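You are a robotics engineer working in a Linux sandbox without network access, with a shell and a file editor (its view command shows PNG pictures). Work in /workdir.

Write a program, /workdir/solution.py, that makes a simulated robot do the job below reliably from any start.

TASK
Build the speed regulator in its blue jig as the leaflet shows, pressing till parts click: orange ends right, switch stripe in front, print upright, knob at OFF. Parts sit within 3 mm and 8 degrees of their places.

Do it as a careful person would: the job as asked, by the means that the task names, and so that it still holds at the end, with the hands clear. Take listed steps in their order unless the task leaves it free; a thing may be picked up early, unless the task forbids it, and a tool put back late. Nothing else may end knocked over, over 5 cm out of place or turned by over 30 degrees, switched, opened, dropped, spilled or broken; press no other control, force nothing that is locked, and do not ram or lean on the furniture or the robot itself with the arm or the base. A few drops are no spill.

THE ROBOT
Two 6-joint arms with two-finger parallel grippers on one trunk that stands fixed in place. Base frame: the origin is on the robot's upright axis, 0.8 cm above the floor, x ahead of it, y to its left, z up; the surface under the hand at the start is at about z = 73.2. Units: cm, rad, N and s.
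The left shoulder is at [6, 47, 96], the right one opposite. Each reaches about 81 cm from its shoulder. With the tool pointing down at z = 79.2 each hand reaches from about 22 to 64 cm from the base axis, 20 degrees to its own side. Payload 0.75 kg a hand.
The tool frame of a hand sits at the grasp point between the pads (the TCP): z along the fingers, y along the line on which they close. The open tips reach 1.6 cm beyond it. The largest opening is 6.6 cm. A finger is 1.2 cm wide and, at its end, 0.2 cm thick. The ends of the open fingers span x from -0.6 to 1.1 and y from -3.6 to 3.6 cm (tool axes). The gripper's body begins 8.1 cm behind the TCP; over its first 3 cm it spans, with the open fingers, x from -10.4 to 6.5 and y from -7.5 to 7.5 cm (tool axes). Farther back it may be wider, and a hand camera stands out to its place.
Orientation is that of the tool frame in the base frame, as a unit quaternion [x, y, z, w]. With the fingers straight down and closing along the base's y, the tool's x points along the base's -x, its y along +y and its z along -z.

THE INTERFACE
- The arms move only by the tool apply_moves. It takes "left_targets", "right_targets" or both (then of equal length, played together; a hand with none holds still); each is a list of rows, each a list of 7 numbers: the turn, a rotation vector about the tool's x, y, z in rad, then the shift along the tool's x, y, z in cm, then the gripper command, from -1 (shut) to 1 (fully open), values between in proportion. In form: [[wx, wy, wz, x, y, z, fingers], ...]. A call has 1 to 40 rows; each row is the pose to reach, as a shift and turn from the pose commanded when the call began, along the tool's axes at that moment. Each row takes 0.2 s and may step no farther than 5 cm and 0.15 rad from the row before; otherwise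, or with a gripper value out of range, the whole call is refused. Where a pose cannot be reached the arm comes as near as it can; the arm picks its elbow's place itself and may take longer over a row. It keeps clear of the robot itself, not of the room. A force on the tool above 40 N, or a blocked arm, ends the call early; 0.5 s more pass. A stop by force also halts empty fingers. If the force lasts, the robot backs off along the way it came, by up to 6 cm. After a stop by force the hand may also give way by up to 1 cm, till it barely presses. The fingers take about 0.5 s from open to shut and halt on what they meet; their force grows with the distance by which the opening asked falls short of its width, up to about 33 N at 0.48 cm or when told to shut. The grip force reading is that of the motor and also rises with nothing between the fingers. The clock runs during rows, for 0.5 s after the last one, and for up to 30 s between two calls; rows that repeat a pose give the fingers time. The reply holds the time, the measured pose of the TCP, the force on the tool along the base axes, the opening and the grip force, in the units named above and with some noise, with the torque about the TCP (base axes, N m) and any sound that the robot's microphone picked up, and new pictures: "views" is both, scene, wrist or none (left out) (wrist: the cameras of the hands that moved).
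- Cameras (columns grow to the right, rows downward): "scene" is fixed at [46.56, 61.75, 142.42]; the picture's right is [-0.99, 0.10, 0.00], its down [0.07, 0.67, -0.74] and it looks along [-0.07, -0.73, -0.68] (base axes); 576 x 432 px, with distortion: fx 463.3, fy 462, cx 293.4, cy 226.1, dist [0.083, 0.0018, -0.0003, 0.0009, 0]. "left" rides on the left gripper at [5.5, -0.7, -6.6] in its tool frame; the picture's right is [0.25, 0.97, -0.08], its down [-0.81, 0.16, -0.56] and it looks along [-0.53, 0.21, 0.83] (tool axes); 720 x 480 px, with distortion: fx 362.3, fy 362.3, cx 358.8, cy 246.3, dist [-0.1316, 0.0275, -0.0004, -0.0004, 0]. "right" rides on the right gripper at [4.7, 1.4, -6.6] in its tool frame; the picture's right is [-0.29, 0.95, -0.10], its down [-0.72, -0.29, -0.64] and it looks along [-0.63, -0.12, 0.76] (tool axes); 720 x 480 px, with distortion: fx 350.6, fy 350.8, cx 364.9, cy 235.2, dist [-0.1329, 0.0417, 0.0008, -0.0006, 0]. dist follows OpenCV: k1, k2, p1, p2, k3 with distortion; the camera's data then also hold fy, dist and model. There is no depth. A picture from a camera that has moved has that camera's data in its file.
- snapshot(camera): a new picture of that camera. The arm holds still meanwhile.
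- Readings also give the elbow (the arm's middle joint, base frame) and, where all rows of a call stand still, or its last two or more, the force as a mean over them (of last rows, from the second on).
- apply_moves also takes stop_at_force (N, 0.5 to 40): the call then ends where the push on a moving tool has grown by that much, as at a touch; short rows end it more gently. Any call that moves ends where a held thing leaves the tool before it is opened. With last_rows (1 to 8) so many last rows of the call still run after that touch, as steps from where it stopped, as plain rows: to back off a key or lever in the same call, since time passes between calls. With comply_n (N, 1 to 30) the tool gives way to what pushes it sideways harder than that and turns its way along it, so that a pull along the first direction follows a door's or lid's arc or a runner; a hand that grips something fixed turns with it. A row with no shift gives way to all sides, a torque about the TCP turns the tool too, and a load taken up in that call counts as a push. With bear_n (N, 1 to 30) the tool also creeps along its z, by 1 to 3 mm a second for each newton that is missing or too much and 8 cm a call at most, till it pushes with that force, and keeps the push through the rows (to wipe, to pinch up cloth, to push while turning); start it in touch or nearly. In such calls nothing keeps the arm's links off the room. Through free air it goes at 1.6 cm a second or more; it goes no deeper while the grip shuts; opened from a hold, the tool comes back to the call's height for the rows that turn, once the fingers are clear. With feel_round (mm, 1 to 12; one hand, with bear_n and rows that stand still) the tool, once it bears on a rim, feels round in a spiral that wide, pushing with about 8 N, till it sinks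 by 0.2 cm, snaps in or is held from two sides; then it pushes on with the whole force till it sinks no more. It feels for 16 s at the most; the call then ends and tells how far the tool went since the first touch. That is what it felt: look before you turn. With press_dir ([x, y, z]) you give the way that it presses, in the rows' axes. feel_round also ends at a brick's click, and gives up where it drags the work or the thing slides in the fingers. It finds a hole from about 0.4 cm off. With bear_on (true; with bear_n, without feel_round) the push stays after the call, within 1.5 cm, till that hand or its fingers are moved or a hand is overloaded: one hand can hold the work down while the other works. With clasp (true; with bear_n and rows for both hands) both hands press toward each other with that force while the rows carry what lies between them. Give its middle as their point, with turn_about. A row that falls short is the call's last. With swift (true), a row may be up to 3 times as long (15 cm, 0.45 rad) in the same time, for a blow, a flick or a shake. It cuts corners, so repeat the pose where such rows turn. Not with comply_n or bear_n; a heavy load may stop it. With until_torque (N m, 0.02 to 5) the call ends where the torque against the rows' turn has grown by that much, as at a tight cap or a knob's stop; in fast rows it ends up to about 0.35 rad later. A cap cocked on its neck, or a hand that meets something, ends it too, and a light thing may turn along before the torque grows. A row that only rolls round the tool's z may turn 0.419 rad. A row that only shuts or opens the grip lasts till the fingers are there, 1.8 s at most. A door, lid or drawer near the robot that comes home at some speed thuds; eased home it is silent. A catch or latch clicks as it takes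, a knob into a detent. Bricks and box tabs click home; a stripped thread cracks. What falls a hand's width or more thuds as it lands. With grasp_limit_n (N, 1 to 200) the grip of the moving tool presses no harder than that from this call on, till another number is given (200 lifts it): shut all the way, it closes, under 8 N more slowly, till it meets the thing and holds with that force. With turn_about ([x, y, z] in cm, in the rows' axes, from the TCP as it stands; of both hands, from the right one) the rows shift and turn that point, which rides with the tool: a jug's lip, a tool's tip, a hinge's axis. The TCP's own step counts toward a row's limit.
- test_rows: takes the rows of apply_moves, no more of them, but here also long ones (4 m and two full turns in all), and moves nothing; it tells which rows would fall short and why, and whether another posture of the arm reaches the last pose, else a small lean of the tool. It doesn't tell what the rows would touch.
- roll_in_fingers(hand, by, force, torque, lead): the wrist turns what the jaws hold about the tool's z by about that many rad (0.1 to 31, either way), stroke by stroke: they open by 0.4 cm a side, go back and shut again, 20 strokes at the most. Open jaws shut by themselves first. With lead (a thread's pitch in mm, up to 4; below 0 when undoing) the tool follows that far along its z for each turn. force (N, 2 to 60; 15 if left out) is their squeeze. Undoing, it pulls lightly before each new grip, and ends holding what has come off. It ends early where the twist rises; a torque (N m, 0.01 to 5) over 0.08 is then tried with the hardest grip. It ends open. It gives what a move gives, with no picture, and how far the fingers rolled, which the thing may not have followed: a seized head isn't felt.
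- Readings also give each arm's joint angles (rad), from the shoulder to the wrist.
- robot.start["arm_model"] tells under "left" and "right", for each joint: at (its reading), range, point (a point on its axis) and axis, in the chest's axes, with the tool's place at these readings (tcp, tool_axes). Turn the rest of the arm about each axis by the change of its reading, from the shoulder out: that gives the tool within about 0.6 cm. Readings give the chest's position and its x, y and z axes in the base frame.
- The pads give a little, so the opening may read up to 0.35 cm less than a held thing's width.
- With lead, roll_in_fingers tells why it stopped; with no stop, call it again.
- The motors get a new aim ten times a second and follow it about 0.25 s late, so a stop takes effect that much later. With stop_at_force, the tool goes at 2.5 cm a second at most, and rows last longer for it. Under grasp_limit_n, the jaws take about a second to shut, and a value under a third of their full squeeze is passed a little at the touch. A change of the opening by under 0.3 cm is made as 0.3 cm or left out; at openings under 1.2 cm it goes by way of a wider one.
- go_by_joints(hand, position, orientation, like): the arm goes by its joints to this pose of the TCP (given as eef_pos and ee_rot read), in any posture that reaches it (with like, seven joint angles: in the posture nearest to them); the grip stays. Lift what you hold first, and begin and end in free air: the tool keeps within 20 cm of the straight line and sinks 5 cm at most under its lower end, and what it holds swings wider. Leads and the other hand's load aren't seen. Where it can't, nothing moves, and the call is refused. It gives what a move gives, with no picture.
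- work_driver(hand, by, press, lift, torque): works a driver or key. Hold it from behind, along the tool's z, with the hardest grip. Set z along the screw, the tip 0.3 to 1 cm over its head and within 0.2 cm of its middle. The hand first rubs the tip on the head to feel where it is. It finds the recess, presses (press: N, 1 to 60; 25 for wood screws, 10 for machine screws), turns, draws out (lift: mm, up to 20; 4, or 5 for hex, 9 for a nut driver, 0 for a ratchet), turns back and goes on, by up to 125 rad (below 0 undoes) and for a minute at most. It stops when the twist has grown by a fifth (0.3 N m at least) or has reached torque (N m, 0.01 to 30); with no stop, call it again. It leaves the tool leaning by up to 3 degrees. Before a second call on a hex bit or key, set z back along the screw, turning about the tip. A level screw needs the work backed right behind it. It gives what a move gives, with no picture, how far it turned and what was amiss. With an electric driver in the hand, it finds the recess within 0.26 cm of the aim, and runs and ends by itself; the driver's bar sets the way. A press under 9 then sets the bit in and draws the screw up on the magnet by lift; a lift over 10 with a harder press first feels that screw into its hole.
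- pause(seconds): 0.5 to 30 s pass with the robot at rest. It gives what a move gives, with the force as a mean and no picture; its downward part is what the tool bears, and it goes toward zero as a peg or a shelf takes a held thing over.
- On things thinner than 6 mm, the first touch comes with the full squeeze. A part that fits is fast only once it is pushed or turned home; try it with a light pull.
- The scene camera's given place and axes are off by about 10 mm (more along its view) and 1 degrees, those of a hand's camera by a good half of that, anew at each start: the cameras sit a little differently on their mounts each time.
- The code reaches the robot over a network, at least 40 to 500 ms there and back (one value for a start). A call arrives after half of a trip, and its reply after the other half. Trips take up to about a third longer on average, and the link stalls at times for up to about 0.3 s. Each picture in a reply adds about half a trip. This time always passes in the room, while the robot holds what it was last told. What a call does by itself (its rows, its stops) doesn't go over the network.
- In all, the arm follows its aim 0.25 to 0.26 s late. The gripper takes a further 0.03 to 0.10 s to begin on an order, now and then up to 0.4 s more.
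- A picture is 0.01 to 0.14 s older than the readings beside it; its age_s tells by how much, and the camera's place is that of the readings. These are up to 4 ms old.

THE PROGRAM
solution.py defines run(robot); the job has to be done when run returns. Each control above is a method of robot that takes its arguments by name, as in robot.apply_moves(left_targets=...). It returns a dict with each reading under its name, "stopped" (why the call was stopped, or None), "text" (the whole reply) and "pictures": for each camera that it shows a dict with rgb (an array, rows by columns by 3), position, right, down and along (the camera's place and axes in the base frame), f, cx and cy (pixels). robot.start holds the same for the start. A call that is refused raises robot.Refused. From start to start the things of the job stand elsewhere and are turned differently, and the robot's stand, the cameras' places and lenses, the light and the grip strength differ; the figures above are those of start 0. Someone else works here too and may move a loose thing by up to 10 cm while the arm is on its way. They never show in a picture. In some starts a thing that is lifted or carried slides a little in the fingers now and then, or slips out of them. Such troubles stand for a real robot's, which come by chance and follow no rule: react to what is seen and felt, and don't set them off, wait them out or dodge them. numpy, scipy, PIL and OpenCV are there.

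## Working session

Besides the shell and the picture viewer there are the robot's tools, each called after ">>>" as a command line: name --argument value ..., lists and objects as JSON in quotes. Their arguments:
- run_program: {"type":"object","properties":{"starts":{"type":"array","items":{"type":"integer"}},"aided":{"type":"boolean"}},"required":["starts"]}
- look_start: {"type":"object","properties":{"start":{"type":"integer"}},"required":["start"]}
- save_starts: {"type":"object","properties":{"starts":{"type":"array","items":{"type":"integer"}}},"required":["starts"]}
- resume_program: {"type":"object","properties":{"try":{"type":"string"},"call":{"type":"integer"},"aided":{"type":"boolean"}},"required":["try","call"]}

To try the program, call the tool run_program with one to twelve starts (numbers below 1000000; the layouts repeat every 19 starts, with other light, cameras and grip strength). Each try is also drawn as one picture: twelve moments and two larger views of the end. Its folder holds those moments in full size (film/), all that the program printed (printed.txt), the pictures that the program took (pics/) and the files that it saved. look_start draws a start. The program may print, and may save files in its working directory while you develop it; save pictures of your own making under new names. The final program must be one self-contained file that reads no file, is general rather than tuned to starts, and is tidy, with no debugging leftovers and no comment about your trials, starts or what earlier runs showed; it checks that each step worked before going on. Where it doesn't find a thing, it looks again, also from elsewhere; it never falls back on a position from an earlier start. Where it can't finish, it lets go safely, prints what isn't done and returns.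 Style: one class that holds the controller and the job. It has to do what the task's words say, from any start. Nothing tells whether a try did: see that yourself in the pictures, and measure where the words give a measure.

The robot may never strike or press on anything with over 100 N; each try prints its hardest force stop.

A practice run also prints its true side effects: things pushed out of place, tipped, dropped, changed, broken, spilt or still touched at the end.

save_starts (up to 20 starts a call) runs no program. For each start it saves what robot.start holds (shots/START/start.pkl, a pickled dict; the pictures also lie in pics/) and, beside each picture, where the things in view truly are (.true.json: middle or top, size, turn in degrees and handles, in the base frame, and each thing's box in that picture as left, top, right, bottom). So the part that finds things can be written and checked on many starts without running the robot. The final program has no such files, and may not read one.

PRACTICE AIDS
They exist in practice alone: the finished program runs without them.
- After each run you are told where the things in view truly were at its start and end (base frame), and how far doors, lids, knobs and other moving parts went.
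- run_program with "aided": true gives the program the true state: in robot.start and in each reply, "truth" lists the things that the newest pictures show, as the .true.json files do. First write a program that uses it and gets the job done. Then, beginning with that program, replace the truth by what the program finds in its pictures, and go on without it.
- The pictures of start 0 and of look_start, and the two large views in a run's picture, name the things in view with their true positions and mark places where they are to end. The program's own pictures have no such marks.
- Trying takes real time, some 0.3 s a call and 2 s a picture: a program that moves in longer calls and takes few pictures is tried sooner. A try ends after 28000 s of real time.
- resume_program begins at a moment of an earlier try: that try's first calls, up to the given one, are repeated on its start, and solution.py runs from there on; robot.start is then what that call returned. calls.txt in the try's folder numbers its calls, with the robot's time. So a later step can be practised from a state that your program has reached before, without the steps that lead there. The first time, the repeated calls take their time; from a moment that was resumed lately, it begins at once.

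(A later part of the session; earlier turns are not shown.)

```bash
cd /workdir && cat src/f_find.py src/g_plan.py src/l_consts.py src/m_class.py src/n_map.py
```

```text
# ---------------------------------------------------------------- finding things in a picture
# Here a view also holds camera (its pose in the base frame) and blinds (the bodies that only hide others).

BENCH = np.stack(np.meshgrid(np.arange(22, 80, 0.3), np.arange(-56, 56, 0.3), [0.0]), -1)[:, :, 0]


def backdrop(view, rays, blur, known):
    """For a grid of rays: the tone against the table's, its square beyond what known things explain,
    and whether the blinds leave them free."""
    seen = tone(colours_at(view, rays, blur)) - smooth_terms(np.clip(rays, -1.5, 1.5)) @ view.ground
    bodies = [*view.blinds, *known]
    inside = in_picture(view, rays) & (norm(rays) < 1.7)
    owner, face = cast(rays[inside], bodies)
    rest, free = seen.copy(), inside.copy()
    rest[inside] -= tone(shades(owner, face, bodies, view.up, TABLE)) - tone(TABLE)
    free[inside] = (owner < 0) | (owner >= len(view.blinds))
    return seen, np.square(rest).sum(-1), cv2.erode(np.float32(free), np.ones((3, 3)))


def stencil(view, form, T, rays, others=()):
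    """How a shape should look along a grid of rays: its tones, where it is, and a rim round that."""
    bodies = [(form, T), *others]
    owner, face = cast(rays.reshape(-1, 2), bodies)
    own = np.float32(owner == 0).reshape(rays.shape[:2])
    tones = (tone(shades(owner, face, bodies, view.up, TABLE)) - tone(TABLE)).reshape(*own.shape, 3)
    return tones * own[..., None], own, cv2.dilate(own, np.ones((7, 7))) - own


def blur_for(pixels_apart):
    return 0.5 if pixels_apart < 1.6 else 1.0 if pixels_apart < 3.2 else 2.0


def spots(view, thing, level, known, count):
    """The likeliest places of a thing on the bench: its colours there and not round about."""
    points = BENCH + (0, 0, level + 1)
    seen, rest, free = backdrop(view, rays_to(carry(inv(view.camera), points)), 1.0, known)
    free *= unit(view.camera[:3, 3] - points)[..., 2] > 0.5
    colours = np.unique(thing.form.colours, axis=0) if thing.name in ("board", "switch") else thing.form.colours[:1]
    off = np.min([np.square(seen - tone(0.85 * c) + tone(TABLE)).sum(-1) for c in colours], 0)
    alike, clutter = np.maximum((rest - off) / (rest + off + 0.01), 0), np.clip(rest / 0.05 - 0.5, 0, 1)

    def total(values, size):
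        return cv2.boxFilter(values * free, -1, (int(size / 0.6) * 2 + 1,) * 2, normalize=False)

    width, inner = np.sqrt(thing.size[0] * thing.size[1]), 2 * thing.radius + 1.5
    score = (total(alike, width) / (int(width / 0.6) * 2 + 1) ** 2
             - 0.7 * (total(clutter, inner + 4) - total(clutter, inner) + 10)
             / (total(1, inner + 4) - total(1, inner) + 10))
    peaks = np.flatnonzero((score == cv2.dilate(score, np.ones((int(width / 0.3) * 2 + 5,) * 2))) & (score > 0.05))
    return points.reshape(-1, 3)[peaks[np.argsort(-score.ravel()[peaks])[:count]]]


def resting(form, face, heading, place):
    """The pose of a shape that lies on that face, turned to heading, with its middle over place."""
    T = spin(z=heading) @ face
    corners = carry(T, form.corners)
    middle = carry(T, form.solids[0].corners.mean(0))
    return slide(*(place - (middle[0], middle[1], corners[:, 2].min()))) @ T


def placements(view, thing, spot, poses, known):
    """Slides each of the poses (base frame) about over the spot; the best of each as (score, pose)."""
    pitch = max(thing.radius, 0.8 * thing.height) / 15
    ticks = np.arange(-31, 32) * pitch
    points = spot + np.stack(np.meshgrid(ticks, ticks, [0.0]), -1)[:, :, 0]
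    eye = inv(view.camera)
    rays = rays_to(carry(eye, points))
    seen, rest, free = backdrop(view, rays, blur_for(pitch * view.f[0] / norm(carry(eye, spot))), known)
    layers = np.dstack([seen * free[..., None], (rest - np.square(seen).sum(-1)) * free])
    found = []
    for W in poses:
        tones, own, rim = stencil(view, thing.form, eye @ W, rays[8:-8, 8:-8])
        gain = (cv2.matchTemplate(layers, np.dstack([2 * tones, own]), cv2.TM_CCORR)
                - cv2.matchTemplate(free, np.square(tones).sum(-1), cv2.TM_CCORR))
        score = gain / (cv2.matchTemplate(rest * free, own + rim, cv2.TM_CCORR) + 0.1 * np.square(tones).sum() + 1e-3)
        i, j = np.unravel_index(score.argmax(), score.shape)
        found.append((score[i, j], slide((j - 8) * pitch, (i - 8) * pitch) @ W))
    return found


def rays_over(view, form, T, count):
    """A grid of rays that covers a shape, and the blur that suits it."""
    seen = rays_to(carry(T, form.corners))
    low, high = np.clip(seen.min(0), -1.4, 1.3), np.clip(seen.max(0), -1.3, 1.4)
    pitch = np.sqrt(np.prod(high - low)) / count
    ticks = [np.arange(a - 3 * pitch, b + 3 * pitch, pitch) for a, b in zip(low, high)]
    return np.stack(np.meshgrid(*ticks), -1), blur_for(pitch * view.f[0])


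def agreement(view, form, T, known):
    """The share of what is unexplained in and round a shape's outline that the shape explains,
    and the share of the shape that is in sight."""
    rays, blur = rays_over(view, form, T, 30)
    seen, rest, free = backdrop(view, rays, blur, known)
    whole = stencil(view, form, T, rays)[1].sum()
    tones, own, rim = stencil(view, form, T, rays, known)
    gain = ((rest - np.square(seen - tones).sum(-1)) * own * free).sum()
    return gain / ((rest * (own + rim) * free).sum() + 1e-3), (own * free).sum() / max(whole, 1)


def best_turn(view, form, T, turns, known=()):
    """Of turns that leave the outline the same, the one whose markings match, and by how much it wins."""
    rays, blur = rays_over(view, form, T, 60)
    seen, _, free = backdrop(view, rays, blur, ())
    drawn = [stencil(view, form, T @ turn, rays, known) for turn in turns]
    inside = (cv2.erode(np.min([own for _, own, _ in drawn], 0), np.ones((3, 3))) * free) > 0
    if inside.sum() < 50:
        return turns[0], 0.0
    looks = np.array([cv2.GaussianBlur(tones, (0, 0), 0.7)[inside] for tones, _, _ in drawn])
    errors = seen[inside] - looks
    errors = np.square(errors - np.median(errors, axis=(0, 1))).sum((1, 2))
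    best = errors.argmin()
    apart = np.square(looks - looks[best]).sum((1, 2))
    rivals = apart >= 0.6 * apart.max()
    return turns[best], ((errors - errors[best]) / (apart + 0.5))[rivals].min()


def search(view, thing, level, known, faces=(np.eye(4),), count=3):
    """Fits of a thing at its likeliest places in a picture, the best first."""
    eye, others, fits = inv(view.camera), [*view.blinds, *known], []
    for spot in spots(view, thing, level, known, count):
        found = []
        for face in faces:
            span = 2 * np.pi / thing.turns if thing.small and face[2, 2] > 0.9 else 2 * np.pi
            rises = (0, RACK_HEIGHT) if thing.name in ("backplate", "board") else (0,)
            poses = [resting(thing.form, face, heading, spot + (0, 0, rise - 1))
                     for heading in np.arange(0, span - 0.01, np.pi / (8 if thing.small else 12)) for rise in rises]
            found += sorted(placements(view, thing, spot, poses, known), key=lambda f: -f[0])[:2]
        for score, W in found:
            if score > max(0.15, 0.75 * max(s for s, _ in found)):
                reaches = (5, 3, 2, 2) if thing.small else (14, 8, 8, 5, 3, 2)
                fit = refine(view, thing.form, eye @ W, level_certainty(W, 0.05, 0.4, 2, 0.7), others, reaches)
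                fit.agreement, fit.shown = agreement(view, thing.form, fit.T, known)
                fit.merit = fit.score * max(fit.agreement, 0) * min(2 * fit.shown, 1)
                fit.view, fit.W = view, view.camera @ fit.T
                fits.append(fit)
    return sorted(fits, key=lambda fit: -fit.merit)


def level_certainty(W, tilt, heading, place, height):
    """Information matrix, in its own frame, of a pose W that is known thus along the base's axes."""
    A = np.kron(np.eye(2), W[:3, :3])
    return A.T @ certainty(np.array([tilt, tilt, heading]), np.array([place, place, height])) @ A


def find_fingers(view, opening, mount):
    """The fingers' pose in their hand's camera, which sits near mount."""
    form, told = fingers(opening), inv(mount)
    starts = sorted((s for z in np.arange(-1.5, 1.6, 0.3) for s in shifts(view, form, slide(z=z) @ told, 60, count=1)),
                    key=lambda s: -s[0])
    return max((refine(view, form, T, certainty(0.006, 0.4), reaches=(14, 8, 5, 3, 2), anchor=told)
                for _, T in starts[:2]), key=lambda fit: fit.score)


def paper_map(view):
    """The picture at a quarter of its size: 1 where it shows paper, -1 where it shows the bare table."""
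    rays = rays_at(view, np.stack(np.meshgrid(*(np.arange(0, n, 4) for n in view.size)), -1))
    seen = tone(colours_at(view, rays, 2.0)) - smooth_terms(rays) @ view.ground
    paper = (seen[..., 0] > -0.25) & (np.abs(seen[..., 1] - 0.27) < 0.17) & (np.abs(seen[..., 2] - 0.1) < 0.22)
    return np.float32(paper) - (norm(seen * (1, 2, 2)) < 0.17)


def leaflet_scores(view, places, level):
    """How well a picture bears out the leaflet at each (x, y, heading): paper on it, table next to it."""
    on = [(x, 0.5 * z, z) for x in np.linspace(-20.3, 20.3, 15) for z in (0.5, 2, 5, 10)]
    off = [(x, y, 0) for x in np.linspace(-20, 20, 15) for y in (-0.6, -2)]
    off += [(x, 0.5 * z, z) for x in (-24, -21.8, 21.8, 24) for z in (0.5, 2, 5)]
    x, y, z = np.array(on + off).T
    cos, sin = np.cos(places[:, 2:]), np.sin(places[:, 2:])
    points = np.stack([places[:, :1] + cos * x - sin * y, places[:, 1:2] + sin * x + cos * y, level + z + 0 * cos], -1)
    uv = np.float32(pixels(view, rays_to(carry(inv(view.camera), points))) / 4)
    return cv2.remap(view.paper, uv, None, cv2.INTER_LINEAR) @ np.repeat([1, -0.7], [len(on), len(off)])


def find_leaflet(views, level, near, reach):
    """The leaflet's x, y and heading within reach of near, and its score."""
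    ticks = np.array(list(itertools.product(np.linspace(-1, 1, 17), repeat=3)))
    for share in (1, 0.15):
        places = near + ticks * reach * share
        scores = sum(leaflet_scores(view, places, level) for view in views) - norm(ticks)
        near = places[scores.argmax()]
    return near, scores.max()


# ---------------------------------------------------------------- holds and clearances

def hand_points(opening, camera):
    """Points on the hand in the tool frame, and the room that each needs."""
    points = []
    for side, z in itertools.product(SIDES, (1.6, 1.25, 0.9, 0.5, 0, -0.6, -1.3, -2.1, -3)):
        a, b, c, d = np.array(finger_section(side, opening, z))
        points += [*np.linspace(a, d, 4), *np.linspace(b, c, 4)]
    bulk = [(x, side * (opening / 2 + y), -3.5) for x in (-1.8, 0, 1.8) for side in SIDES for y in (2.5, 4)]
    bulk += itertools.product(np.linspace(-10.4, 6.5, 8), np.linspace(-7.5, 7.5, 7), [-8.1])
    bulk += itertools.product((-11, 0, 7), (-7.5, 0, 7.5), [-14])
    bulk += [camera + step for step in itertools.product((-1, 1.5), (-1.5, 1.5), (-2, 0.5))]
    return np.array(points + bulk), np.repeat([0.0, 0.7], [len(points), len(bulk)])


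def distances(points, obstacles, level):
    """How far points are from the table and from obstacles (shape, pose), up to 3 cm."""
    gap = np.minimum(points[..., 2] - level, 3.0)
    for form, W in obstacles:
        local = carry(inv(W), points)
        near = ((local > form.corners.min(0) - 3) & (local < form.corners.max(0) + 3)).all(-1)
        beyond = np.float32(local[near]) @ np.float32(form.planes[:, :3].T) - np.float32(form.planes[:, 3])
        gap[near] = np.minimum(gap[near], np.maximum.reduceat(beyond, form.face_at[:-1], axis=1).min(1))
    return gap


def carry_all(poses, points):
    return np.swapaxes(poses[..., :3, :3] @ points.T + poses[..., :3, 3:], -1, -2)


def holds(part, W):
    """The ways to take a part that lies at W, each with the tool's pose in the part's frame."""
    found, upright = [], W[2, 2] > 0.8
    for hold, side in itertools.product(part.grips, SIDES):
        across, middle = side * W[:3, :3] @ hold.axis, carry(W, hold.middle)
        if abs(across[2]) > 0.35:
            continue
        down = unit(across * across[2] - UP)
        depth = hold.middle[2] - hold.floor if upright else middle[2] - carry(W, part.form.corners)[:, 2].min() - 0.15
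        for lean in np.radians(np.arange(-60, 61, 5)):
            along = pose(across * lean)[:3, :3] @ down
            tip = middle + 0.4 * (along - np.cos(lean) * down) + down * min(0.5, depth - 0.5 * abs(np.sin(lean)))
            T = np.eye(4)
            T[:3, :3] = np.column_stack([np.cross(across, along), across, along])
            T[:3, 3] = tip - T[:3, :3] @ TIP
            found.append(Record(T=inv(W) @ T, width=hold.width))
    return found


def levelled(W):
    """W without the slight tilt that only comes from measuring."""
    axis = W[:3, np.abs(W[2, :3]).argmax()]
    turn = np.cross(axis * np.sign(axis[2]), UP)
    return slide(*W[:3, 3]) @ pose(turn * (norm(turn) < 0.06)) @ slide(*-W[:3, 3]) @ W


# ---------------------------------------------------------------- the controller and the job

OPEN = 6.6
TAKING_GAP, LEAVING_GAP = 1.4, 0.9      # how much wider than a part the fingers open on the table and at a seat
TABLE_HEIGHT = 73.8                     # a first guess; the cameras measure it
FIT_FLOOR = np.array([0.002] * 3 + [0.012] * 3)
PRESS_REACH = np.array([0, 0.07, 0, 0, 0, 0])       # how far a full press aims beyond the joints' angles
# Things in the order in which they are looked for, with the least merit of a find.
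LEAST_MERIT = {"jig": 0.3, "cover": 0.38, "backplate": 0.33, "board": 0.18, "red capacitor": 0.42,
               "yellow capacitor": 0.42, "blue capacitor": 0.42, "knob": 0.3, "switch": 0.18}
FIELD = np.array(list(itertools.product(np.arange(27, 73, 2), np.arange(-48, 49, 2), [1.0])))


class RegulatorBuilder:
    """Keeps a map of the bench and of the arms' errors, moves the arms and builds the regulator."""

    def __init__(self, robot):
        self.robot = robot
        self.x, self.sigma, self.covariance = np.zeros(0), np.zeros(0), np.zeros((0, 0))
        self.sightings = []
        self.table = self.frame(None, slide(z=TABLE_HEIGHT), (0, 0, 0, 0, 0, 1.5))
        self.arms = [self.new_arm(hand) for hand in ("left", "right")]
        self.things = {k.name: Record(**vars(k), frame=None, state="lost", last_seen=(45, 0))
                       for k in (JIG, *PARTS)}
        self.jig = self.things["jig"]
        self.leaflet, self.racks, self.clicks = None, [], 0

    def new_arm(self, hand):
        start = self.robot.start
        geo = arm_geometry(start, hand)
        q = read_joints(geo, start, hand)
        mount = inv(forward(geo, q)[0]) @ as_view(start["pictures"][hand]).given
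        return Record(name=hand, geo=geo, q=q, aim=q.copy(), way=np.zeros(6), opening=OPEN,
                      width=start[hand + "_grip_width"], told_mount=mount, mount=mount, held=None, parked=False,
                      base=self.frame(None, slide(*geo.shoulder), (0.004,) * 3 + (0.2,) * 3),
                      offsets=self.unknowns([0.04] * 6), sag=self.unknowns([0, 0.001, 0.002, 0.01, 0.01, 0.01]),
                      flange=self.unknowns([0.008] * 3 + [0.1] * 3))

    # ------------------------------------------------------------ the map: one fit over all sightings

    def unknowns(self, sigma):
        """Adds unknowns, zero for now with these standard deviations, and tells where they stand."""
        sigma = np.maximum(sigma, 1e-5)
        at = len(self.x) + np.arange(len(sigma))
        self.x, self.sigma = np.append(self.x, 0 * sigma), np.append(self.sigma, sigma)
        self.covariance = np.pad(self.covariance, (0, len(sigma)))
        self.covariance[at, at] = sigma ** 2
        return at

    def frame(self, parent, nominal, sigma, in_hand=False):
        """An uncertain pose in its parent frame, or without a parent in the base or the tool frame."""
        return Record(parent=parent, nominal=nominal, at=self.unknowns(sigma), in_hand=in_hand)

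    def chain(self, frame):
        """A frame's pose, the unknowns that it rests on, and the motion that each of them gives it."""
        T, at, motions = self.chain(frame.parent) if frame.parent else (np.eye(4), frame.at[:0], np.zeros((6, 0)))
        x = self.x[frame.at]
        T = T @ frame.nominal @ slide(*x[3:])
        return T @ spin(*x[:3]), np.concatenate([at, frame.at]), np.hstack([motions, adjoint(T)])

    def tool_chain(self, arm, q, torques):
        B, at, motions = self.chain(arm.base)
        B = B @ slide(*-arm.geo.shoulder)
        T, points, axes = forward(arm.geo, q + self.x[arm.offsets] + self.x[arm.sag] * torques)
        joints = adjoint(B) @ np.vstack([axes.T, np.cross(points, axes).T])
        return (B @ T @ to_pose(self.x[arm.flange]), np.concatenate([at, arm.offsets, arm.sag, arm.flange]),
                np.hstack([motions, joints, joints * torques, adjoint(B @ T)]))

    def camera_chain(self, shot):
        T, at, motions = self.tool_chain(shot.arm, shot.q, shot.torques)
        return (T @ to_pose(self.x[shot.at]) @ shot.arm.mount, np.concatenate([at, shot.at]),
                np.hstack([motions, adjoint(T)]))

    def seen_from(self, shot, frame, camera=None):
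        """A frame's pose in a shot's camera, with its unknowns and their motions in that frame."""
        T, at, motions = self.chain(frame)
        if frame.in_hand:
            return inv(shot.arm.mount) @ T, at, adjoint(inv(T)) @ motions
        C, camera_at, camera_motions = camera or self.camera_chain(shot)
        return inv(C) @ T, np.concatenate([at, camera_at]), adjoint(inv(T)) @ np.hstack([motions, -camera_motions])

    def where(self, thing):
        T = self.chain(thing.frame)[0]
        return self.tool(thing.holder) @ T if thing.frame.in_hand else T

    def tool(self, arm):
        """Where the fingers truly are."""
        return self.tool_chain(arm, arm.q, weight_torques(*forward(arm.geo, arm.q)))[0]

    def level(self):
        return self.chain(self.table)[0][2, 3]

    def joints_for(self, arm, T):
        """Joint readings at which the fingers are truly at T (one pose or a stack)."""
        B = self.chain(arm.base)[0] @ slide(*-arm.geo.shoulder)
        q = backward(arm.geo, inv(B) @ T @ inv(to_pose(self.x[arm.flange]))) - self.x[arm.offsets]
        return q - self.x[arm.sag] * weight_torques(*forward(arm.geo, q)) if q.ndim == 1 else q

    def note(self, shot, frame, fit):
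        """Keeps what a fit tells; no fit counts as better than the pictures' own faults allow."""
        values, vectors = np.linalg.eigh(fit.info * np.outer(FIT_FLOOR, FIT_FLOOR))
        values = np.maximum(values, 1e-9)
        root = np.sqrt(values / (values + 2))[:, None] * vectors.T / FIT_FLOOR
        bias = vectors.T @ (fit.push * FIT_FLOOR) / np.sqrt(values * (values + 2))
        self.sightings.append(Record(shot=shot, frame=frame, back=inv(fit.T), root=root, bias=bias, misfit=0.0))

    def solve(self, rounds=2, doubt=1.0):
        """Gauss-Newton steps on all unknowns; with doubt 1 a sighting far off counts for next to nothing."""
        for _ in range(rounds):
            H, slope, cameras = np.diag(self.sigma ** -2.0), self.x / self.sigma ** 2, {}
            for s in self.sightings:
                if id(s.shot) not in cameras:
                    cameras[id(s.shot)] = self.camera_chain(s.shot)
                T, at, motions = self.seen_from(s.shot, s.frame, cameras[id(s.shot)])
                errors, J = s.root @ to_six(s.back @ T) + s.bias, s.root @ motions
                s.misfit = errors @ errors
                weight = (1 + s.misfit / 20) ** -doubt
                H[np.ix_(at, at)] += weight * J.T @ J
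                slope[at] += weight * J.T @ errors
            scale = np.outer(self.sigma, self.sigma)
            self.covariance = np.linalg.inv(H * scale) * scale
            self.x = self.x - self.covariance @ slope
```

```bash
cd /workdir && cat src/o_move.py src/p_see.py src/q_plan.py
```

```text
    # ------------------------------------------------------------ moving

    def send(self, arm, aims, opening=None):
        """Plays joint aims as rows; False if the robot ended the move early."""
        arm.opening = arm.opening if opening is None else min(opening, OPEN)
        for first in range(0, len(aims), 40):
            batch = aims[first:first + 40]
            origin = inv(forward(arm.geo, arm.aim)[0])
            rows = [[*map(float, to_six(origin @ forward(arm.geo, q)[0])), float(2 * arm.opening / OPEN - 1)]
                    for q in batch]
            reply = self.robot.apply_moves(**{arm.name + "_targets": rows})
            arm.q, arm.aim = read_joints(arm.geo, reply, arm.name), batch[-1]
            arm.width, arm.force = reply[arm.name + "_grip_width"], np.array(reply[arm.name + "_force"])
            self.clicks += "click" in reply["text"]
            if reply["stopped"] or "out of reach" in reply["text"]:
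                arm.aim = arm.q.copy()
                return False
        return True

    def follow(self, arm, path, opening=None, trust=1.0):
        """Goes along joint angles, aiming ahead of each joint by as much as it trails.

        Where the arm ends tells anew what it has been told; trust is how much that counts."""
        aims, turned = [arm.aim], arm.q
        for q in path:
            moved = np.abs(q - turned) > 0.001
            arm.way, turned = np.where(moved, np.sign(q - turned), arm.way), np.where(moved, q, turned)
            aims += joint_steps(arm.geo, aims[-1], q + trailing(arm.geo, q, arm.way))
        done = self.send(arm, aims[1:] + aims[-1:], opening)
        if done:
            arm.aim = arm.aim + trust * (arm.q + trailing(arm.geo, arm.q, arm.way) - arm.aim)
        return done

    def line(self, arm, start, goal, step=3.0):
        """Joint angles that take the tool straight from the joint angles start to the pose goal."""
        end = self.joints_for(arm, goal)
        a, b = forward(arm.geo, start)[0][:3, 3], forward(arm.geo, end)[0][:3, 3]
        count = int(max(norm(b - a) / step, np.abs(end - start).max() / 0.11)) + 1
        path = []
        for t in np.arange(1, count) / count:
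            q = start + t * (end - start)
            T = forward(arm.geo, q)[0]
            T[:3, 3] = a + t * (b - a)
            straight = backward(arm.geo, T)
            path.append(straight if joint_room(arm.geo, straight) > 0 and np.abs(straight - q).max() < 1 else q)
        return path + [end]

    def obstacles(self, but=None):
        things = [(t.form, self.where(t)) for t in self.things.values() if t is not but and t.frame]
        return things + self.racks + self.leaflets()

    def leaflets(self):
        if self.leaflet is None:
            return []
        x, y, heading = self.leaflet
        return [(LEAFLET, slide(x, y, self.level()) @ spin(z=heading))]

    def clearance(self, arm, poses, opening, but=None, load=None):
        """For each tool pose, the room that is left round the hand and the load's points."""
        points, room = hand_points(opening, arm.mount[:3, 3])
        if load is not None:
            points, room = np.vstack([points, load]), np.append(room, np.zeros(len(load)))
        return (distances(carry_all(poses, points), self.obstacles(but), self.level()) - room).min(-1)

    def load_points(self, arm):
        """Points over the box of what the hand holds, in the tool frame."""
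        if not arm.held:
            return np.zeros((0, 3))
        low, high = arm.held.form.corners.min(0), arm.held.form.corners.max(0)
        ticks = [np.linspace(a, b, int(b - a) + 2) for a, b in zip(low, high)]
        return carry(self.chain(arm.held.frame)[0], list(itertools.product(*ticks)))

    def travel(self, arm, goal, opening=None):
        """Goes up, over whatever is in the way and down to goal, with the other hand out of the way."""
        for other in self.arms:
            if other is not arm:
                self.park(other)
        arm.parked = False
        return self.cross(arm, goal, opening)

    def cross(self, arm, goal, opening):
        here, load = self.tool(arm), self.load_points(arm)
        lowest = [carry(T, [TIP, *load])[:, 2].min() - self.level() for T in (here, goal)]
        routes = []
        for inward, height in itertools.product((0, 6, 12), (5, 6.5, 8, 11, 15)):
            up, over = (slide(z=max(height - low, 0)) @ T for low, T in zip(lowest, (here, goal)))
            stops = [slide(x=-inward) @ T for T in (up, over) if inward and T[0, 3] > 45] + [over]
            rise = self.line(arm, arm.q, up, 1.5)
            across = rise[-1:]
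            for T in stops:
                across += self.line(arm, across[-1], T, 2.5)
            dense = np.linspace(across[:-1], across[1:], 3, endpoint=False).reshape(-1, 6)
            poses = np.array([self.tool_chain(arm, q, 0)[0] for q in dense])
            room = self.clearance(arm, poses, arm.width if arm.held else OPEN, arm.held, load).min()
            routes.append((room, rise + across + self.line(arm, across[-1], goal, 1.5)))
            if room > 1.4:
                break
        return self.follow(arm, max(routes, key=lambda route: route[0])[1], opening)

    def station(self, arm, x, y, height, lean=0.0, heading=0.0):
        """A tool pose over the arm's own side of the bench."""
        side = np.sign(arm.geo.shoulder[1])
        return slide(x, side * y, self.level() + height) @ spin(z=side * heading) @ spin(y=np.pi - lean)

    def park(self, arm):
        if not arm.parked:
            arm.parked = self.cross(arm, self.station(arm, 30, 42, 24), OPEN)

    def descend(self, arm, goal, point, tolerance, opening=None):
        """Comes down to goal, every joint from one side, till the tool's point is within tolerance sideways."""
        end, top = self.joints_for(arm, goal), self.joints_for(arm, slide(z=1.2) @ goal)
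        top = end - np.sign(end - top) * np.maximum(np.abs(end - top), 0.004)
        for attempt in range(8):
            if not self.follow(arm, [top, top, *np.linspace(top, end, 5)], opening, 0.6 if attempt else 1.0):
                return False
            miss = carry(self.tool(arm), point) - carry(goal, point)
            if norm(miss * (1, 1, 0.25)) < tolerance * (1 + attempt / 5):
                break
        return True

    def nudge(self, arm, shift, step=0.25):
        """Carries the aim on by a short shift (base axes); against a stop the arm presses only lightly."""
        change = self.joints_for(arm, slide(*shift) @ self.tool(arm)) - arm.q
        count = int(norm(np.array(shift)) / step) + 1
        return self.send(arm, [arm.aim + change * min(k / count, 1) for k in range(1, count + 2)])

    def grip(self, arm, opening):
        return self.send(arm, [arm.aim] * 4, opening)

    def lead_for(self, arm, point, force):
        """How far beyond the joints their aims must lie for the tool's point to press with a force (base axes)."""
        T, _, motions = self.tool_chain(arm, arm.q, 0)
        joints = motions[:, 6:12].T
        return (np.cross(joints[:, :3], carry(T, point)) + joints[:, 3:]) @ force / 100 / STIFFNESS

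    # ------------------------------------------------------------ seeing

    def picture(self, arm):
        view = as_view(self.robot.snapshot(camera=arm.name)["pictures"][arm.name])
        q = backward(arm.geo, view.given @ inv(arm.told_mount))
        view.shot = Record(arm=arm, q=q, torques=weight_torques(*forward(arm.geo, q)),
                           at=self.unknowns([0.0015] * 3 + [0.025] * 3))
        view.fingers, view.paper = fingers(arm.width), paper_map(view)
        return self.refresh(view)

    def refresh(self, view):
        """Brings a view's camera up to date with the map."""
        view.camera = self.camera_chain(view.shot)[0]
        view.up = view.camera[2, :3]
        view.blinds = [(view.fingers, inv(view.shot.arm.mount))]
        view.blinds += [(form, inv(view.camera) @ W) for form, W in self.leaflets()]
        return view

    def bodies(self, view, but):
        """The known things that may show in a view, as (shape, pose in its camera)."""
        shown = []
        for thing in self.things.values():
            if thing is not but and thing.frame and not (thing.frame.in_hand and thing.holder is not view.shot.arm):
                T = self.seen_from(view.shot, thing.frame)[0]
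                if T[2, 3] > 1 and (np.abs(T[:2, 3]) - 2 * thing.radius < 0.6 * T[2, 3] * view.size / view.f).all():
                    shown.append((thing.form, T))
        return shown

    def track(self, view, thing):
        """Measures a thing where the map expects it: True if it is there, False if not, None if hidden."""
        T, at, motions = self.seen_from(self.refresh(view).shot, thing.frame)
        if T[2, 3] < 3:
            return None
        known = self.bodies(view, thing)
        others = [*view.blinds, *known]
        line = outline(view, thing.form, T, others, most=150)
        if len(line.points) * line.spacing < (50 if thing.small else 150):
            return None
        spread = 4 * motions @ self.covariance[np.ix_(at, at)] @ motions.T + np.linalg.inv(certainty(0.01, 0.06))
        sway = edge_errors(view, line, T, 0)[1]
        reach = min(1.5 * np.sqrt(np.einsum("ni,ij,nj->n", sway, spread, sway).max()), 70)
        starts = [T] + ([S for _, S in shifts(view, thing.form, T, reach, others)] if reach > 6 else [])
        reaches = (14, 8, 5, 3, 2) if reach > 20 and not thing.small else (5, 3, 2, 2)
        fit = max((refine(view, thing.form, S, np.linalg.inv(spread), others, reaches, T) for S in starts),
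                  key=lambda fit: fit.score * np.sqrt(fit.length))
        fit.agreement, fit.shown = agreement(view, thing.form, fit.T, known)
        thing.fit = fit
        if fit.score > 0.35 and fit.score * fit.agreement > 0.15 and fit.shown > 0.25:
            self.note(view.shot, thing.frame, fit)
            if reach > 8:
                self.solve(2, 0.5)
            return True
        return False if fit.shown > 0.5 and fit.agreement < 0.3 else None

    def lay(self, thing, W):
        """Enters a thing in the map as lying near the pose W."""
        thing.state = "loose"
        if thing is self.jig:
            thing.frame = self.frame(self.table, slide(*W[:2, 3]) @ spin(z=yaw_of(W)), (0, 0, 1, 10, 10, 0))
        else:
            thing.frame = self.frame(None, W, (0.15,) * 3 + (3,) * 3)

    def find(self, thing, views):
        """Looks for a thing all over these views and enters it in the map."""
        fits = [fit for view in views
                for fit in search(self.refresh(view), thing, self.level(), self.bodies(view, thing))]
        best = max(fits, key=lambda fit: fit.merit, default=None)
        if not best or best.merit < LEAST_MERIT[thing.name]:
            return False
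        self.lay(thing, best.W)
        self.note(best.view.shot, thing.frame, best)
        self.solve(3, 0.5)
        self.read_markings(best.view, thing, best.T)
        for view in sorted(views, key=lambda v: norm(v.camera[:3, 3] - best.view.camera[:3, 3]))[1:]:
            self.track(view, thing)
        self.solve()
        return True

    def read_markings(self, view, thing, T):
        """Turns a thing in the map the way that its markings show; False if they don't tell."""
        if thing.either_way or thing.name == "board":
            return True
        turns = [spin(z=2 * np.pi * k / thing.turns) for k in range(thing.turns)]
        turn, margin = best_turn(view, thing.form, T, turns, self.bodies(view, thing))
        if margin > 0.2 and turn is not turns[0]:
            fit = refine(view, thing.form, T @ turn, certainty(0.05, 0.3), view.blinds, (3, 2, 2))
            self.lay(thing, self.where(thing) @ turn)
            self.note(view.shot, thing.frame, fit)
            self.solve()
        thing.margin = margin
        return margin > 0.2

    def sweep(self, arms, interest):
        """Takes a picture from where most of the interest (one weight for each place of FIELD) is in sight."""
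        choices = []
        for arm in arms:
            lens = as_view(self.robot.start["pictures"][arm.name])
            blinds = [(fingers(OPEN - 0.6), inv(arm.mount) @ slide(z=0.4))]
            stations = itertools.product((30, 38, 46, 54), (6, 16, 26, 36), [23], (-0.15, 0.1), (-0.5, 0, 0.5))
            poses = np.array([self.station(arm, *station) for station in stations])
            free = (joint_room(arm.geo, self.joints_for(arm, poses)) > 0.05) & (self.clearance(arm, poses, OPEN) > 2)
            here = self.tool(arm)
            for T in poses[free]:
                points = carry(inv(T @ arm.mount), FIELD + self.level() * UP)
                rays = rays_to(points)
                sight = in_picture(lens, rays, 25) & (norm(rays) < 1.5) & (cast(rays, blinds)[0] < 0)
                sight = sight * np.clip((56 - norm(points)) / 20, 0, 0.85)
                choices.append((interest @ sight * (1 - norm(T[:3, 3] - here[:3, 3]) / 200), arm, T, sight))
        _, arm, T, sight = max(choices, key=lambda choice: choice[0])
        interest *= 1 - sight
        self.travel(arm, T, OPEN)
        return self.picture(arm)

    def survey(self):
        """Looks over the bench with both hands: for the fingers, the leaflet, the jig and the parts."""
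        views = []
        for arm in self.arms:
            outward = FIELD[:, 1] * np.sign(arm.geo.shoulder[1])
            interest = np.interp(outward, (-20, -5, 35, 48), (0, 1, 1, 0.2))
            own = [self.sweep([arm], interest) for _ in range(5)]
            arm.mount = inv(max((find_fingers(v, arm.width, arm.told_mount) for v in own), key=lambda f: f.score).T)
            views += own
        self.leaflet = find_leaflet([self.refresh(v) for v in views], self.level(), (70, 0, -np.pi / 2), (16, 40, 0.7))[0]
        for name in LEAST_MERIT:
            self.find(self.things[name], views)
        self.leaflet = find_leaflet([self.refresh(v) for v in views], self.level(), self.leaflet, (6, 10, 0.2))[0]
        for part in self.things["backplate"], self.things["board"]:
            if part.frame and self.where(part)[2, 3] > self.level() + RACK_HEIGHT / 2:
                self.racks.append((RACK, self.where(part)))

    def hunt(self, thing):
        """Looks for a lost thing, first round the place where it was last, then all over the bench."""
        interest = 0.02 + np.exp(-np.square(norm(FIELD[:, :2] - thing.last_seen) / 11))
        for _ in range(16):
            if self.find(thing, [self.sweep(self.arms, interest)]):
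                return
        raise RuntimeError(f"the {thing.name} is nowhere to be seen")

    def lose(self, thing):
        thing.last_seen = self.where(thing)[:2, 3]
        thing.frame, thing.state = None, "lost"

    def look(self, arm, things):
        """Measures these things in a new picture; tells for the last of them what track does."""
        view = self.picture(arm)
        found = [self.track(view, thing) for thing in things]
        self.solve()
        return view, found[-1]

    # ------------------------------------------------------------ choosing hand, hold and way

    def strain(self, arm, poses, beyond=0.0):
        """How awkward tool poses are for an arm; infinite where it can't take them and rise from them."""
        q = self.joints_for(arm, poses)
        room = np.minimum(joint_room(arm.geo, q + beyond), joint_room(arm.geo, self.joints_for(arm, slide(z=7) @ poses)))
        lean = np.arccos(np.clip(-poses[..., 2, 2], -1, 1))
        cost = (lean / 0.45) ** 2 + 0.01 / (np.abs(room) + 0.01) + 0.1 * np.abs(q[..., 5]) + 0.2 * q[..., 3] ** 2
        return np.where(room > 0, cost, np.inf)

    def effort(self, arm, part, W, options, gaps, beyond=0.0):
        """The strain of each hold on a part at W, raised where the fingers, parted by gaps, are cramped."""
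        poses = W @ np.array([hold.T for hold in options])
        widths = np.array([hold.width for hold in options])
        cost = self.strain(arm, poses, beyond)
        for width in set(widths[cost < np.inf]):
            some = (widths == width) & (cost < np.inf)
            room = np.min([self.clearance(arm, poses[some], min(width + gap, OPEN), part) for gap in gaps], 0)
            cost[some] += np.where(room > 0.02, 0.1 / np.clip(room, 0.02, 0.5), np.inf)
        return cost

    def seats(self, part):
        """A part's poses, when fitted, in the frame of the thing that it goes on."""
        return [part.seat, part.seat @ spin(z=np.pi)] if part.either_way else [part.seat]

    def free_places(self, part):
        """Places on the bare table where a part can be put down and taken again."""
        places = np.array(list(itertools.product(np.arange(27 + part.radius, 56, 2.5), np.arange(-30, 31, 2.5),
                                                 [self.level()])))
        around = np.array([(r * np.cos(a), r * np.sin(a), 0.3) for a in np.arange(0, 6.2, 0.4)
                           for r in (part.radius / 2, part.radius + 1)])
        room = distances(places[:, None] + around, self.obstacles(part), -np.inf).min(1)
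        return places[room > 1], 0.5 / room[room > 1]

    def plan(self, part):
        """The best next move of a loose part: straight to its seat, or to a place for a new hold."""
        W, base = levelled(self.where(part)), self.where(self.things[part.base])
        first, later = holds(part, W), holds(part, np.eye(4))
        places, cramp = self.free_places(part)
        headings = np.arange(12) * np.pi / 6
        stops = np.array([slide(*place) @ spin(z=heading) for place in places for heading in headings])
        onward, plans, taking = np.full(len(stops), 30.0), [], {}
        for arm in self.arms:
            taking[arm.name] = self.effort(arm, part, W, first, (0, TAKING_GAP))
            for seat in self.seats(part):
                cost = 0.6 * taking[arm.name] + self.effort(arm, part, base @ seat, first, (0, LEAVING_GAP), PRESS_REACH)
                plans.append(Record(cost=cost.min(), arm=arm, hold=first[cost.argmin()], seat=seat, stop=None))
                fitting = self.effort(arm, part, base @ seat, later, (0, LEAVING_GAP), PRESS_REACH)
                for k in np.argsort(fitting)[:6]:
                    onward = np.minimum(onward, fitting[k] + 0.6 * self.strain(arm, stops @ later[k].T))
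        for arm in self.arms:
            for k in np.argsort(taking[arm.name])[:min(np.isfinite(taking[arm.name]).sum(), 60)]:
                cost = (0.6 * (taking[arm.name][k] + self.strain(arm, stops @ first[k].T))
                        + onward + np.repeat(cramp, len(headings)) + 1.5)
                plans.append(Record(cost=cost.min(), arm=arm, hold=first[k], seat=None, stop=stops[cost.argmin()]))
        for plan in sorted(plans, key=lambda plan: plan.cost):
            if plan.cost < np.inf and (plan.stop is None
                                       or self.effort(plan.arm, part, plan.stop, [plan.hold], [TAKING_GAP]) < np.inf):
                return plan
        raise RuntimeError(f"no hand can get at the {part.name}")
```

```bash
cd /workdir && cat src/r_job.py src/z_run.py dev/rec.py dev/dbg.py dev/eng2.py; cat dev/laytab.py | head -c 3000
```

```text
    # ------------------------------------------------------------ the job

    def inspect(self, arm, part):
        """Measures a loose part from above it; True if it lies as the map had it."""
        before = self.where(part)
        view, found = self.look(arm, [self.jig, part])
        if not found:
            self.lose(part)
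            self.find(part, [view])
            return False
        self.read_markings(view, part, part.fit.T)
        change = to_six(inv(before) @ self.where(part))
        return norm(change[:3]) < 0.15 and norm(change[3:]) < 1

    def take(self, part, plan):
        """Picks a part up; False if it is not where it was or does not come along."""
        arm, hold = plan.arm, plan.hold

        def above(rise):
            return slide(z=rise) @ levelled(self.where(part)) @ hold.T

        if not (self.travel(arm, above(7), OPEN) and self.inspect(arm, part)):
            return False
        self.follow(arm, self.line(arm, arm.q, above(2.3), 1.0), hold.width + TAKING_GAP + 1)
        if not self.inspect(arm, part):
            return False
        self.grip(arm, hold.width + TAKING_GAP)
        self.descend(arm, above(0.4), TIP, 0.08)
        self.nudge(arm, (0, 0, carry(above(0), TIP)[2] - carry(self.tool(arm), TIP)[2]))
        lies = inv(self.tool(arm)) @ levelled(self.where(part))
        self.grip(arm, 0)
        if not -0.5 < arm.width - hold.width < 0.2:
            self.grip(arm, hold.width + TAKING_GAP)
            return False
        held = inv(hold.T)
        held[[0, 2], 3] = lies[[0, 2], 3]
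        self.hold_at(arm, part, held)
        self.follow(arm, self.line(arm, arm.q, slide(z=1.5) @ self.tool(arm), 0.5))
        return self.holding(arm, hold)

    def hold_at(self, arm, part, T):
        part.frame = self.frame(None, T, (0.05,) * 3 + (0.15,) * 3, in_hand=True)
        part.state, part.holder, arm.held = "held", arm, part

    def holding(self, arm, hold):
        """Whether the part is still between the fingers; if not, it counts as lost."""
        if arm.held and arm.width < hold.width - 0.5:
            self.lose(arm.held)
            arm.held = None
        return bool(arm.held)

    def look_at_load(self, arm, things):
        """Measures anew how the part sits in the fingers, and the things that it goes to."""
        part = arm.held
        self.hold_at(arm, part, self.chain(part.frame)[0])
        return self.look(arm, [*things, part])[1]

    def bring(self, part, plan, target, entry, tolerance, things):
        """Brings the held part to just above where it meets its target (a function that gives the pose)."""
        arm = plan.arm

        def above(rise):
            return slide(z=entry + rise) @ target() @ inv(self.chain(part.frame)[0])

        self.travel(arm, above(1.8))
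        for attempt in range(5):
            if not self.holding(arm, plan.hold):
                return False
            seen = self.look_at_load(arm, things)
            miss = to_six(inv(target()) @ self.where(part))
            if attempt and norm(miss[3:5]) < tolerance * (1 + attempt / 3) and norm(miss[:3]) < 0.04:
                break
            self.descend(arm, above(0.3), self.chain(part.frame)[0][:3, 3], tolerance)
        return self.holding(arm, plan.hold)

    def let_go(self, arm, opening):
        """Opens the fingers and draws them up off the part, which is then taken to lie where it was held."""
        part, W = arm.held, self.where(arm.held)
        self.grip(arm, opening)
        arm.held = None
        part.frame, part.state = self.frame(None, W, (0.04,) * 3 + (0.15,) * 3), "loose"
        self.follow(arm, self.line(arm, arm.q, slide(z=part.height + 1) @ self.tool(arm), 0.7))

    def put_down(self, part, plan):
        arm = plan.arm
        if self.bring(part, plan, lambda: plan.stop, 0.1, 0.4, []):
            self.nudge(arm, (0, 0, self.level() - self.where(part)[2, 3] - 0.1))
            self.let_go(arm, plan.hold.width + TAKING_GAP)

    def fit(self, part, plan):
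        arm, base = plan.arm, self.things[part.base]

        def target():
            return self.where(base) @ plan.seat

        def height():
            return self.where(part)[2, 3] - target()[2, 3]

        if not self.bring(part, plan, target, part.entry, 0.04, [self.jig, base][:1 + (base is not self.jig)]):
            return
        self.nudge(arm, (0, 0, -height() - 0.2))
        clicks, rest = self.clicks, arm.aim
        lead = self.lead_for(arm, TIP, -UP)
        for force in (4, 8, 12, 16, 20, 24, 28):
            if self.clicks > clicks:
                break
            self.send(arm, [*np.linspace(arm.aim, rest + force * lead, 4), rest + force * lead])
        self.send(arm, list(np.linspace(arm.aim, rest, 5)))
        self.let_go(arm, plan.hold.width + LEAVING_GAP)
        self.follow(arm, self.line(arm, arm.q, slide(z=2) @ self.tool(arm)), OPEN)
        self.look(arm, [self.jig, part])
        part.state = "fitted"

    def build(self):
        self.survey()
        for kind in PARTS:
            part = self.things[kind.name]
            for _ in range(8):
                if part.state == "fitted":
                    break
                if part.state == "lost":
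                    self.hunt(part)
                plan = self.plan(part)
                if self.take(part, plan):
                    (self.fit if plan.stop is None else self.put_down)(part, plan)
        for arm in self.arms:
            self.park(arm)


def run(robot):
    RegulatorBuilder(robot).build()
# ---- dev: record replies
import pickle as _pk, time as _tm, traceback as _tb
np.set_printoptions(precision=3, suppress=True, linewidth=170)
class Recorder:
    def __init__(s, robot):
        s.r=robot; s.start=robot.start; s.Refused=robot.Refused; s.f=open('log.pkl','wb'); s.n=0; s.keep('start',{},robot.start); s.truth={}
    def keep(s,name,kw,rep):
        r=dict(rep); r['pictures']={h:dict(c,rgb=cv2.imencode('.png',c['rgb'])[1]) for h,c in rep.get('pictures',{}).items()}
        _pk.dump((name,kw,r),s.f); s.f.flush(); s.last=rep
    def __getattr__(s,name):
        def call(**kw):
            rep=getattr(s.r,name)(**kw); s.n+=1; s.keep(name,kw,rep)
            for t in rep.get('truth') or []: s.truth[t['name']]=t
            return rep
        return call
# ---- dev: tracing
def _f(v,n=2): return '['+' '.join('%.*f'%(n,x) for x in np.ravel(v))+']'
def _six(T): s=to_six(T); return _f(np.degrees(s[:3]),1)+_f(s[3:])
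class Traced(RegulatorBuilder):
    out=None; cur=None; hook=None
    def say(s,*a):
        if s.out is None: s.out=open('trace.txt','w')
        print(s.robot.n,*a,file=s.out,flush=True)
    def send(s,arm,aims,opening=None):
        ok=super().send(arm,aims,opening); rep=s.robot.last
        extra={k:v for k,v in rep.items() if k not in s.robot.start and 'mean' not in k and k not in('stopped','text','truth','stops so far')}
        if extra or rep['stopped']: s.say('   !!',rep['stopped'],extra)
        import sys; who=sys._getframe(1).f_code.co_name
        if who not in('follow',):
            p=arm.held or s.cur; rel=''
            if p and s.things[p.base].frame:
                S=s.where(s.things[p.base])@p.seat
                if arm.held:
                    T=inv(S)@s.where(p)
                    if p.either_way and T[0,0]<0: T=T@spin(z=np.pi)
                    if norm(T[:2,3])<3: rel=_six(T)
                elif norm(carry(inv(S)@s.tool(arm),TIP)[:2])<6: rel='tip'+_f(carry(inv(S)@s.tool(arm),TIP))
            s.say('   ',who,rel,'F',_f(arm.force,0),'w',arm.width)
        return ok
    def track(s,view,thing):
        thing.fit=None; T0=s.seen_from(view.shot,thing.frame)[0]; r=super().track(view,thing); f=thing.fit
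        if f and s.cur: s.say('  track',thing.name[:6],r,'%.2f %.2f %.2f'%(f.score,f.agreement,f.shown),_six(inv(T0)@f.T))
        if s.hook: s.hook(view,thing,T0,r)
        return r
    def read_markings(s,view,thing,T):
        fr=thing.frame; thing.margin=None; r=super().read_markings(view,thing,T)
        if thing.margin is not None and (thing.margin<.5 or fr is not thing.frame): s.say('  marks',thing.name,'%.2f'%thing.margin,'turned' if fr is not thing.frame else '')
        return r
    def find(s,thing,views,*a,**k):
        r=super().find(thing,views,*a,**k); s.say(' find',thing.name,r,(_six(slide(z=-s.level())@s.where(thing)),sum(x.frame is thing.frame for x in s.sightings)) if r else ''); return r
    def survey(s):
        super().survey(); s.say('survey level %.2f'%s.level(),'leaflet',_f(s.leaflet),*[_f(s.x[a.offsets]*1e3,0) for a in s.arms])
    def plan(s,part):
        s.cur=part; t=_tm.time(); p=super().plan(part); W=s.where(part); a=p.hold.T
        s.say('PLAN',part.name,_six(slide(z=-s.level())@W),p.arm.name,'cost %.1f w %.1f lean %.0f'%(p.cost,p.hold.width,np.degrees(np.arcsin((W@a)[2,0]))),'seat' if p.stop is None else 'stop '+_six(p.stop),'%.1fs'%(_tm.time()-t)); return p
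    def descend(s,arm,goal,point,*a,**k):
        n=s.robot.n; r=super().descend(arm,goal,point,*a,**k); s.say('  descend x%d'%(s.robot.n-n),_f(carry(s.tool(arm),point)-carry(goal,point))); return r
    def report(s):
        for t in s.things.values():
            if t.frame and t is not s.jig and s.things[t.base].frame: s.say('END',t.name,t.state,_six(inv(s.where(s.things[t.base])@t.seat)@s.where(t)))
def run(robot):
    t=_tm.time(); b=Traced(Recorder(robot))
    try: b.build()
    finally: b.report(); print('real %.0f cpu %.0f clicks %d'%(_tm.time()-t,_tm.process_time(),b.clicks))
import sys,pickle,json,time,glob,os
for f in sorted(glob.glob('/workdir/src/*.py')): pass
exec(compile(''.join(open(f).read() for f in sorted(glob.glob('/workdir/src/*.py'))),'/tmp/all.py','exec'))
open('/tmp/all.py','w').write(''.join(open(f).read() for f in sorted(glob.glob('/workdir/src/*.py'))))
from lg import mont
cv2.setNumThreads(1)
np.set_printoptions(precision=3,suppress=True,linewidth=170)
def rundir(r): return sorted(glob.glob('/workdir/runs/'+(r if '_' in r else '*_start'+r)))[-1]
def load(r):
    L=[]
    with open(rundir(r)+'/log.pkl','rb') as f:
        while True:
            try: L.append(pickle.load(f))
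            except EOFError: return L
def dec(rep):
    r=dict(rep); r['pictures']={h:dict(c,rgb=cv2.imdecode(c['rgb'],1)) for h,c in rep['pictures'].items()}; return r
class End(BaseException): pass
class Replay:
    class Refused(Exception): pass
    def __init__(s,r,upto=None):
        s.L=load(r)[:upto]; s.n=0; s.start=s.last=dec(s.L[0][2]); s.truth={t['name']:t for t in s.start.get('truth') or []}
    def __getattr__(s,name):
        def call(**kw):
            s.n+=1
            if s.n>=len(s.L): raise End('log over')
            if s.L[s.n][0]!=name or set(kw)!=set(s.L[s.n][1]): raise End('diverged at %d: %s vs %s'%(s.n,name,s.L[s.n][0]))
            s.last=rep=dec(s.L[s.n][2])
            for t in rep.get('truth') or []: s.truth[t['name']]=t
            return rep
        return call
def draw(v,items,sc=2,box=None,others=(),pad=12):
    pts=[]
    for k,(form,T) in enumerate(items):
        l=outline(v,form,T,list(others)+[i for j,i in enumerate(items) if j!=k],spacing=3,most=3000); pts.append(pixels(v,rays_to(carry(T,l.points))))
    P=np.vstack(pts)
    if box is None:
        lo=np.maximum(P.min(0)-pad,0).astype(int); hi=np.minimum(P.max(0)+pad,v.size).astype(int)
    else: lo,hi=np.array(box[:2]),np.array(box[2:])
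    if sc>20: sc=sc/max(hi-lo)
    im=cv2.resize(np.float32(v.rgb[lo[1]:hi[1],lo[0]:hi[0]]),None,fx=sc,fy=sc,interpolation=cv2.INTER_CUBIC)
    im=np.ascontiguousarray((255*(im.clip(0,255)/255)**.75).astype('uint8'))
    for k,P in enumerate(pts):
        for p in P: cv2.circle(im,tuple(int(x) for x in ((p-lo+.5)*sc-.5)*16),14,[(255,0,255),(255,255,0),(0,255,255),(255,0,0)][k%4],-1,cv2.LINE_AA,4)
    return im
LAY= [{'regulator backplate': [60.2, 21.3, 75.2, 80.0], 'circuit board': [56.5, -15.7, 74.1, -116.0], 'yellow capacitor': [34.0, -6.1, 74.0, -88.0], 'red capacitor': [38.5, -13.0, 74.1, 60.0], 'blue capacitor': [46.4, -32.3, 74.2, -65.0], 'rotary switch': [37.7, -20.7, 75.2, -95.0], 'regulator cover': [40.8, 21.1, 74.4, 73.0], 'regulator knob': [48.1, -10.0, 74.1, -79.0], 'regulator leaflet': [78.6, -6.3, 86.5, -104.0], 'jig': [53.2, 1.7, 73.7, -93]}, {'regulator backplate': [41.4, 36.6, 75.4, -94.0], 'circuit board': [53.1, 34.5, 76.7, -86.0], 'yellow capacitor': [46.0, -1.6, 75.3, -95.0], 'red capacitor': [60.1, -13.2, 75.4, 111.0], 'blue capacitor': [44.4, -7.1, 75.5, 98.0], 'rotary switch': [56.4, -16.6, 76.6, -32.0], 'regulator cover': [55.2, -4.0, 75.8, -92.0], 'regulator knob': [37.7, -4.3, 75.4, -75.0], 'regulator leaflet': [79.2, 11.3, 87.8, -100.0], 'jig': [52.0, 13.9, 75.1, -81]}, {'regulator backplate': [52.5, 37.7, 75.0, 93.0], 'circuit board': [58.8, -1.3, 73.9, -72.0], 'yellow capacitor': [37.2, 3.6, 73.8, 73.0], 'red capacitor': [42.5, 10.0, 73.9, 119.0], 'blue capacitor': [57.4, -11.1, 74.0, -65.0], 'rotary switch': [52.9, -15.5, 75.0, -104.0], 'regulator cover': [36.4, 28.6, 74.2, 60.0], 'regulator knob': [65.0, -18.2, 73.9, -88.0], 'regulator leaflet': [76.6, 28.2, 86.3, -79.0], 'jig': [50.9, 15.0, 73.5, -77]}, {'regulator backplate': [33.9, 15.1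, 74.8, -67.0], 'circuit board': [58.1, 29.3, 75.9, -99.0], 'yellow capacitor': [36.9, -9.1, 74.8, 116.0], 'red capacitor': [42.6, -10.1, 74.9, 90.0], 'blue capacitor': [43.5, 0.4, 75.0, -61.0], 'rotary switch': [37.9, -14.0, 76.0, -57.0], 'regulator cover': [57.5, -10.5, 75.2, -87.0], 'regulator knob': [67.9, -18.8, 74.9, -72.0], 'jig': [52.2, 9.8, 74.5, -86]}, {'regulator backplate': [39.7, 19.0, 74.0, -60.0], 'circuit board': [60.2, 22.8, 75.3, -91.0], 'yellow capacitor': [48.3, -8.5, 73.9, -125.0], 'red capacitor': [65.8, -16.6, 74.0, 84.0], 'blue capacitor': [32.6, -11.8, 74.1, -120.0], 'rotary switch': [51.6, -26.7, 75.2, -100.0], 'regulator cover': [55.4, -12.5, 74.4, -96.0], 'regulator knob': [40.6, -11.4, 74.0, -65.0], 'jig': [53.7, 4.6, 73.7, -92]}, {'regulator backplate': [53.4, 35.2, 75.5, 108.0], 'circuit board': [44.7, 37.7, 74.4, 102.0], 'yellow capacitor': [37.7, 7.0, 74.3, -100.0], 'red capacitor': [57.3, -12.2, 74.4, 102.0], 'blue capacitor': [35.1, -4.4, 74.5, -83.0], 'rotary switch': [47.8, -18.0, 75.5, -70.0], 'regulator cover': [53.5, -2.4, 74.7, -76.0], 'regulator knob': [43.7, 6.2, 74.4, -87.0], 'regulator leaflet': [74.8, 20.8, 86.8, -92.0], 'jig': [50.3, 13.9, 74.0, -81]}, {'regulator backplate': [41.3, 25.7, 75.2, -63.0], 'circuit board': [60.7, 21.1, 76.5, -100.0], 'yellow capacitor': [40.0, -10.9, 75.1, 58.0], 'red capacitor': [43.1, -15.9, 75.2, 122.0], 'blue capacitor': [35.9, -9.5, 75.3, -119.0], 'rotary switch': [43.2, -28.0, 76.4, -69.0], 'regulator cover': [54.0, -15.3, 75.6, -74.0], 'regulator knob': [66.8, -30.7, 75.2, -97.0], 'jig': [51.5, 3.7, 74.9
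```

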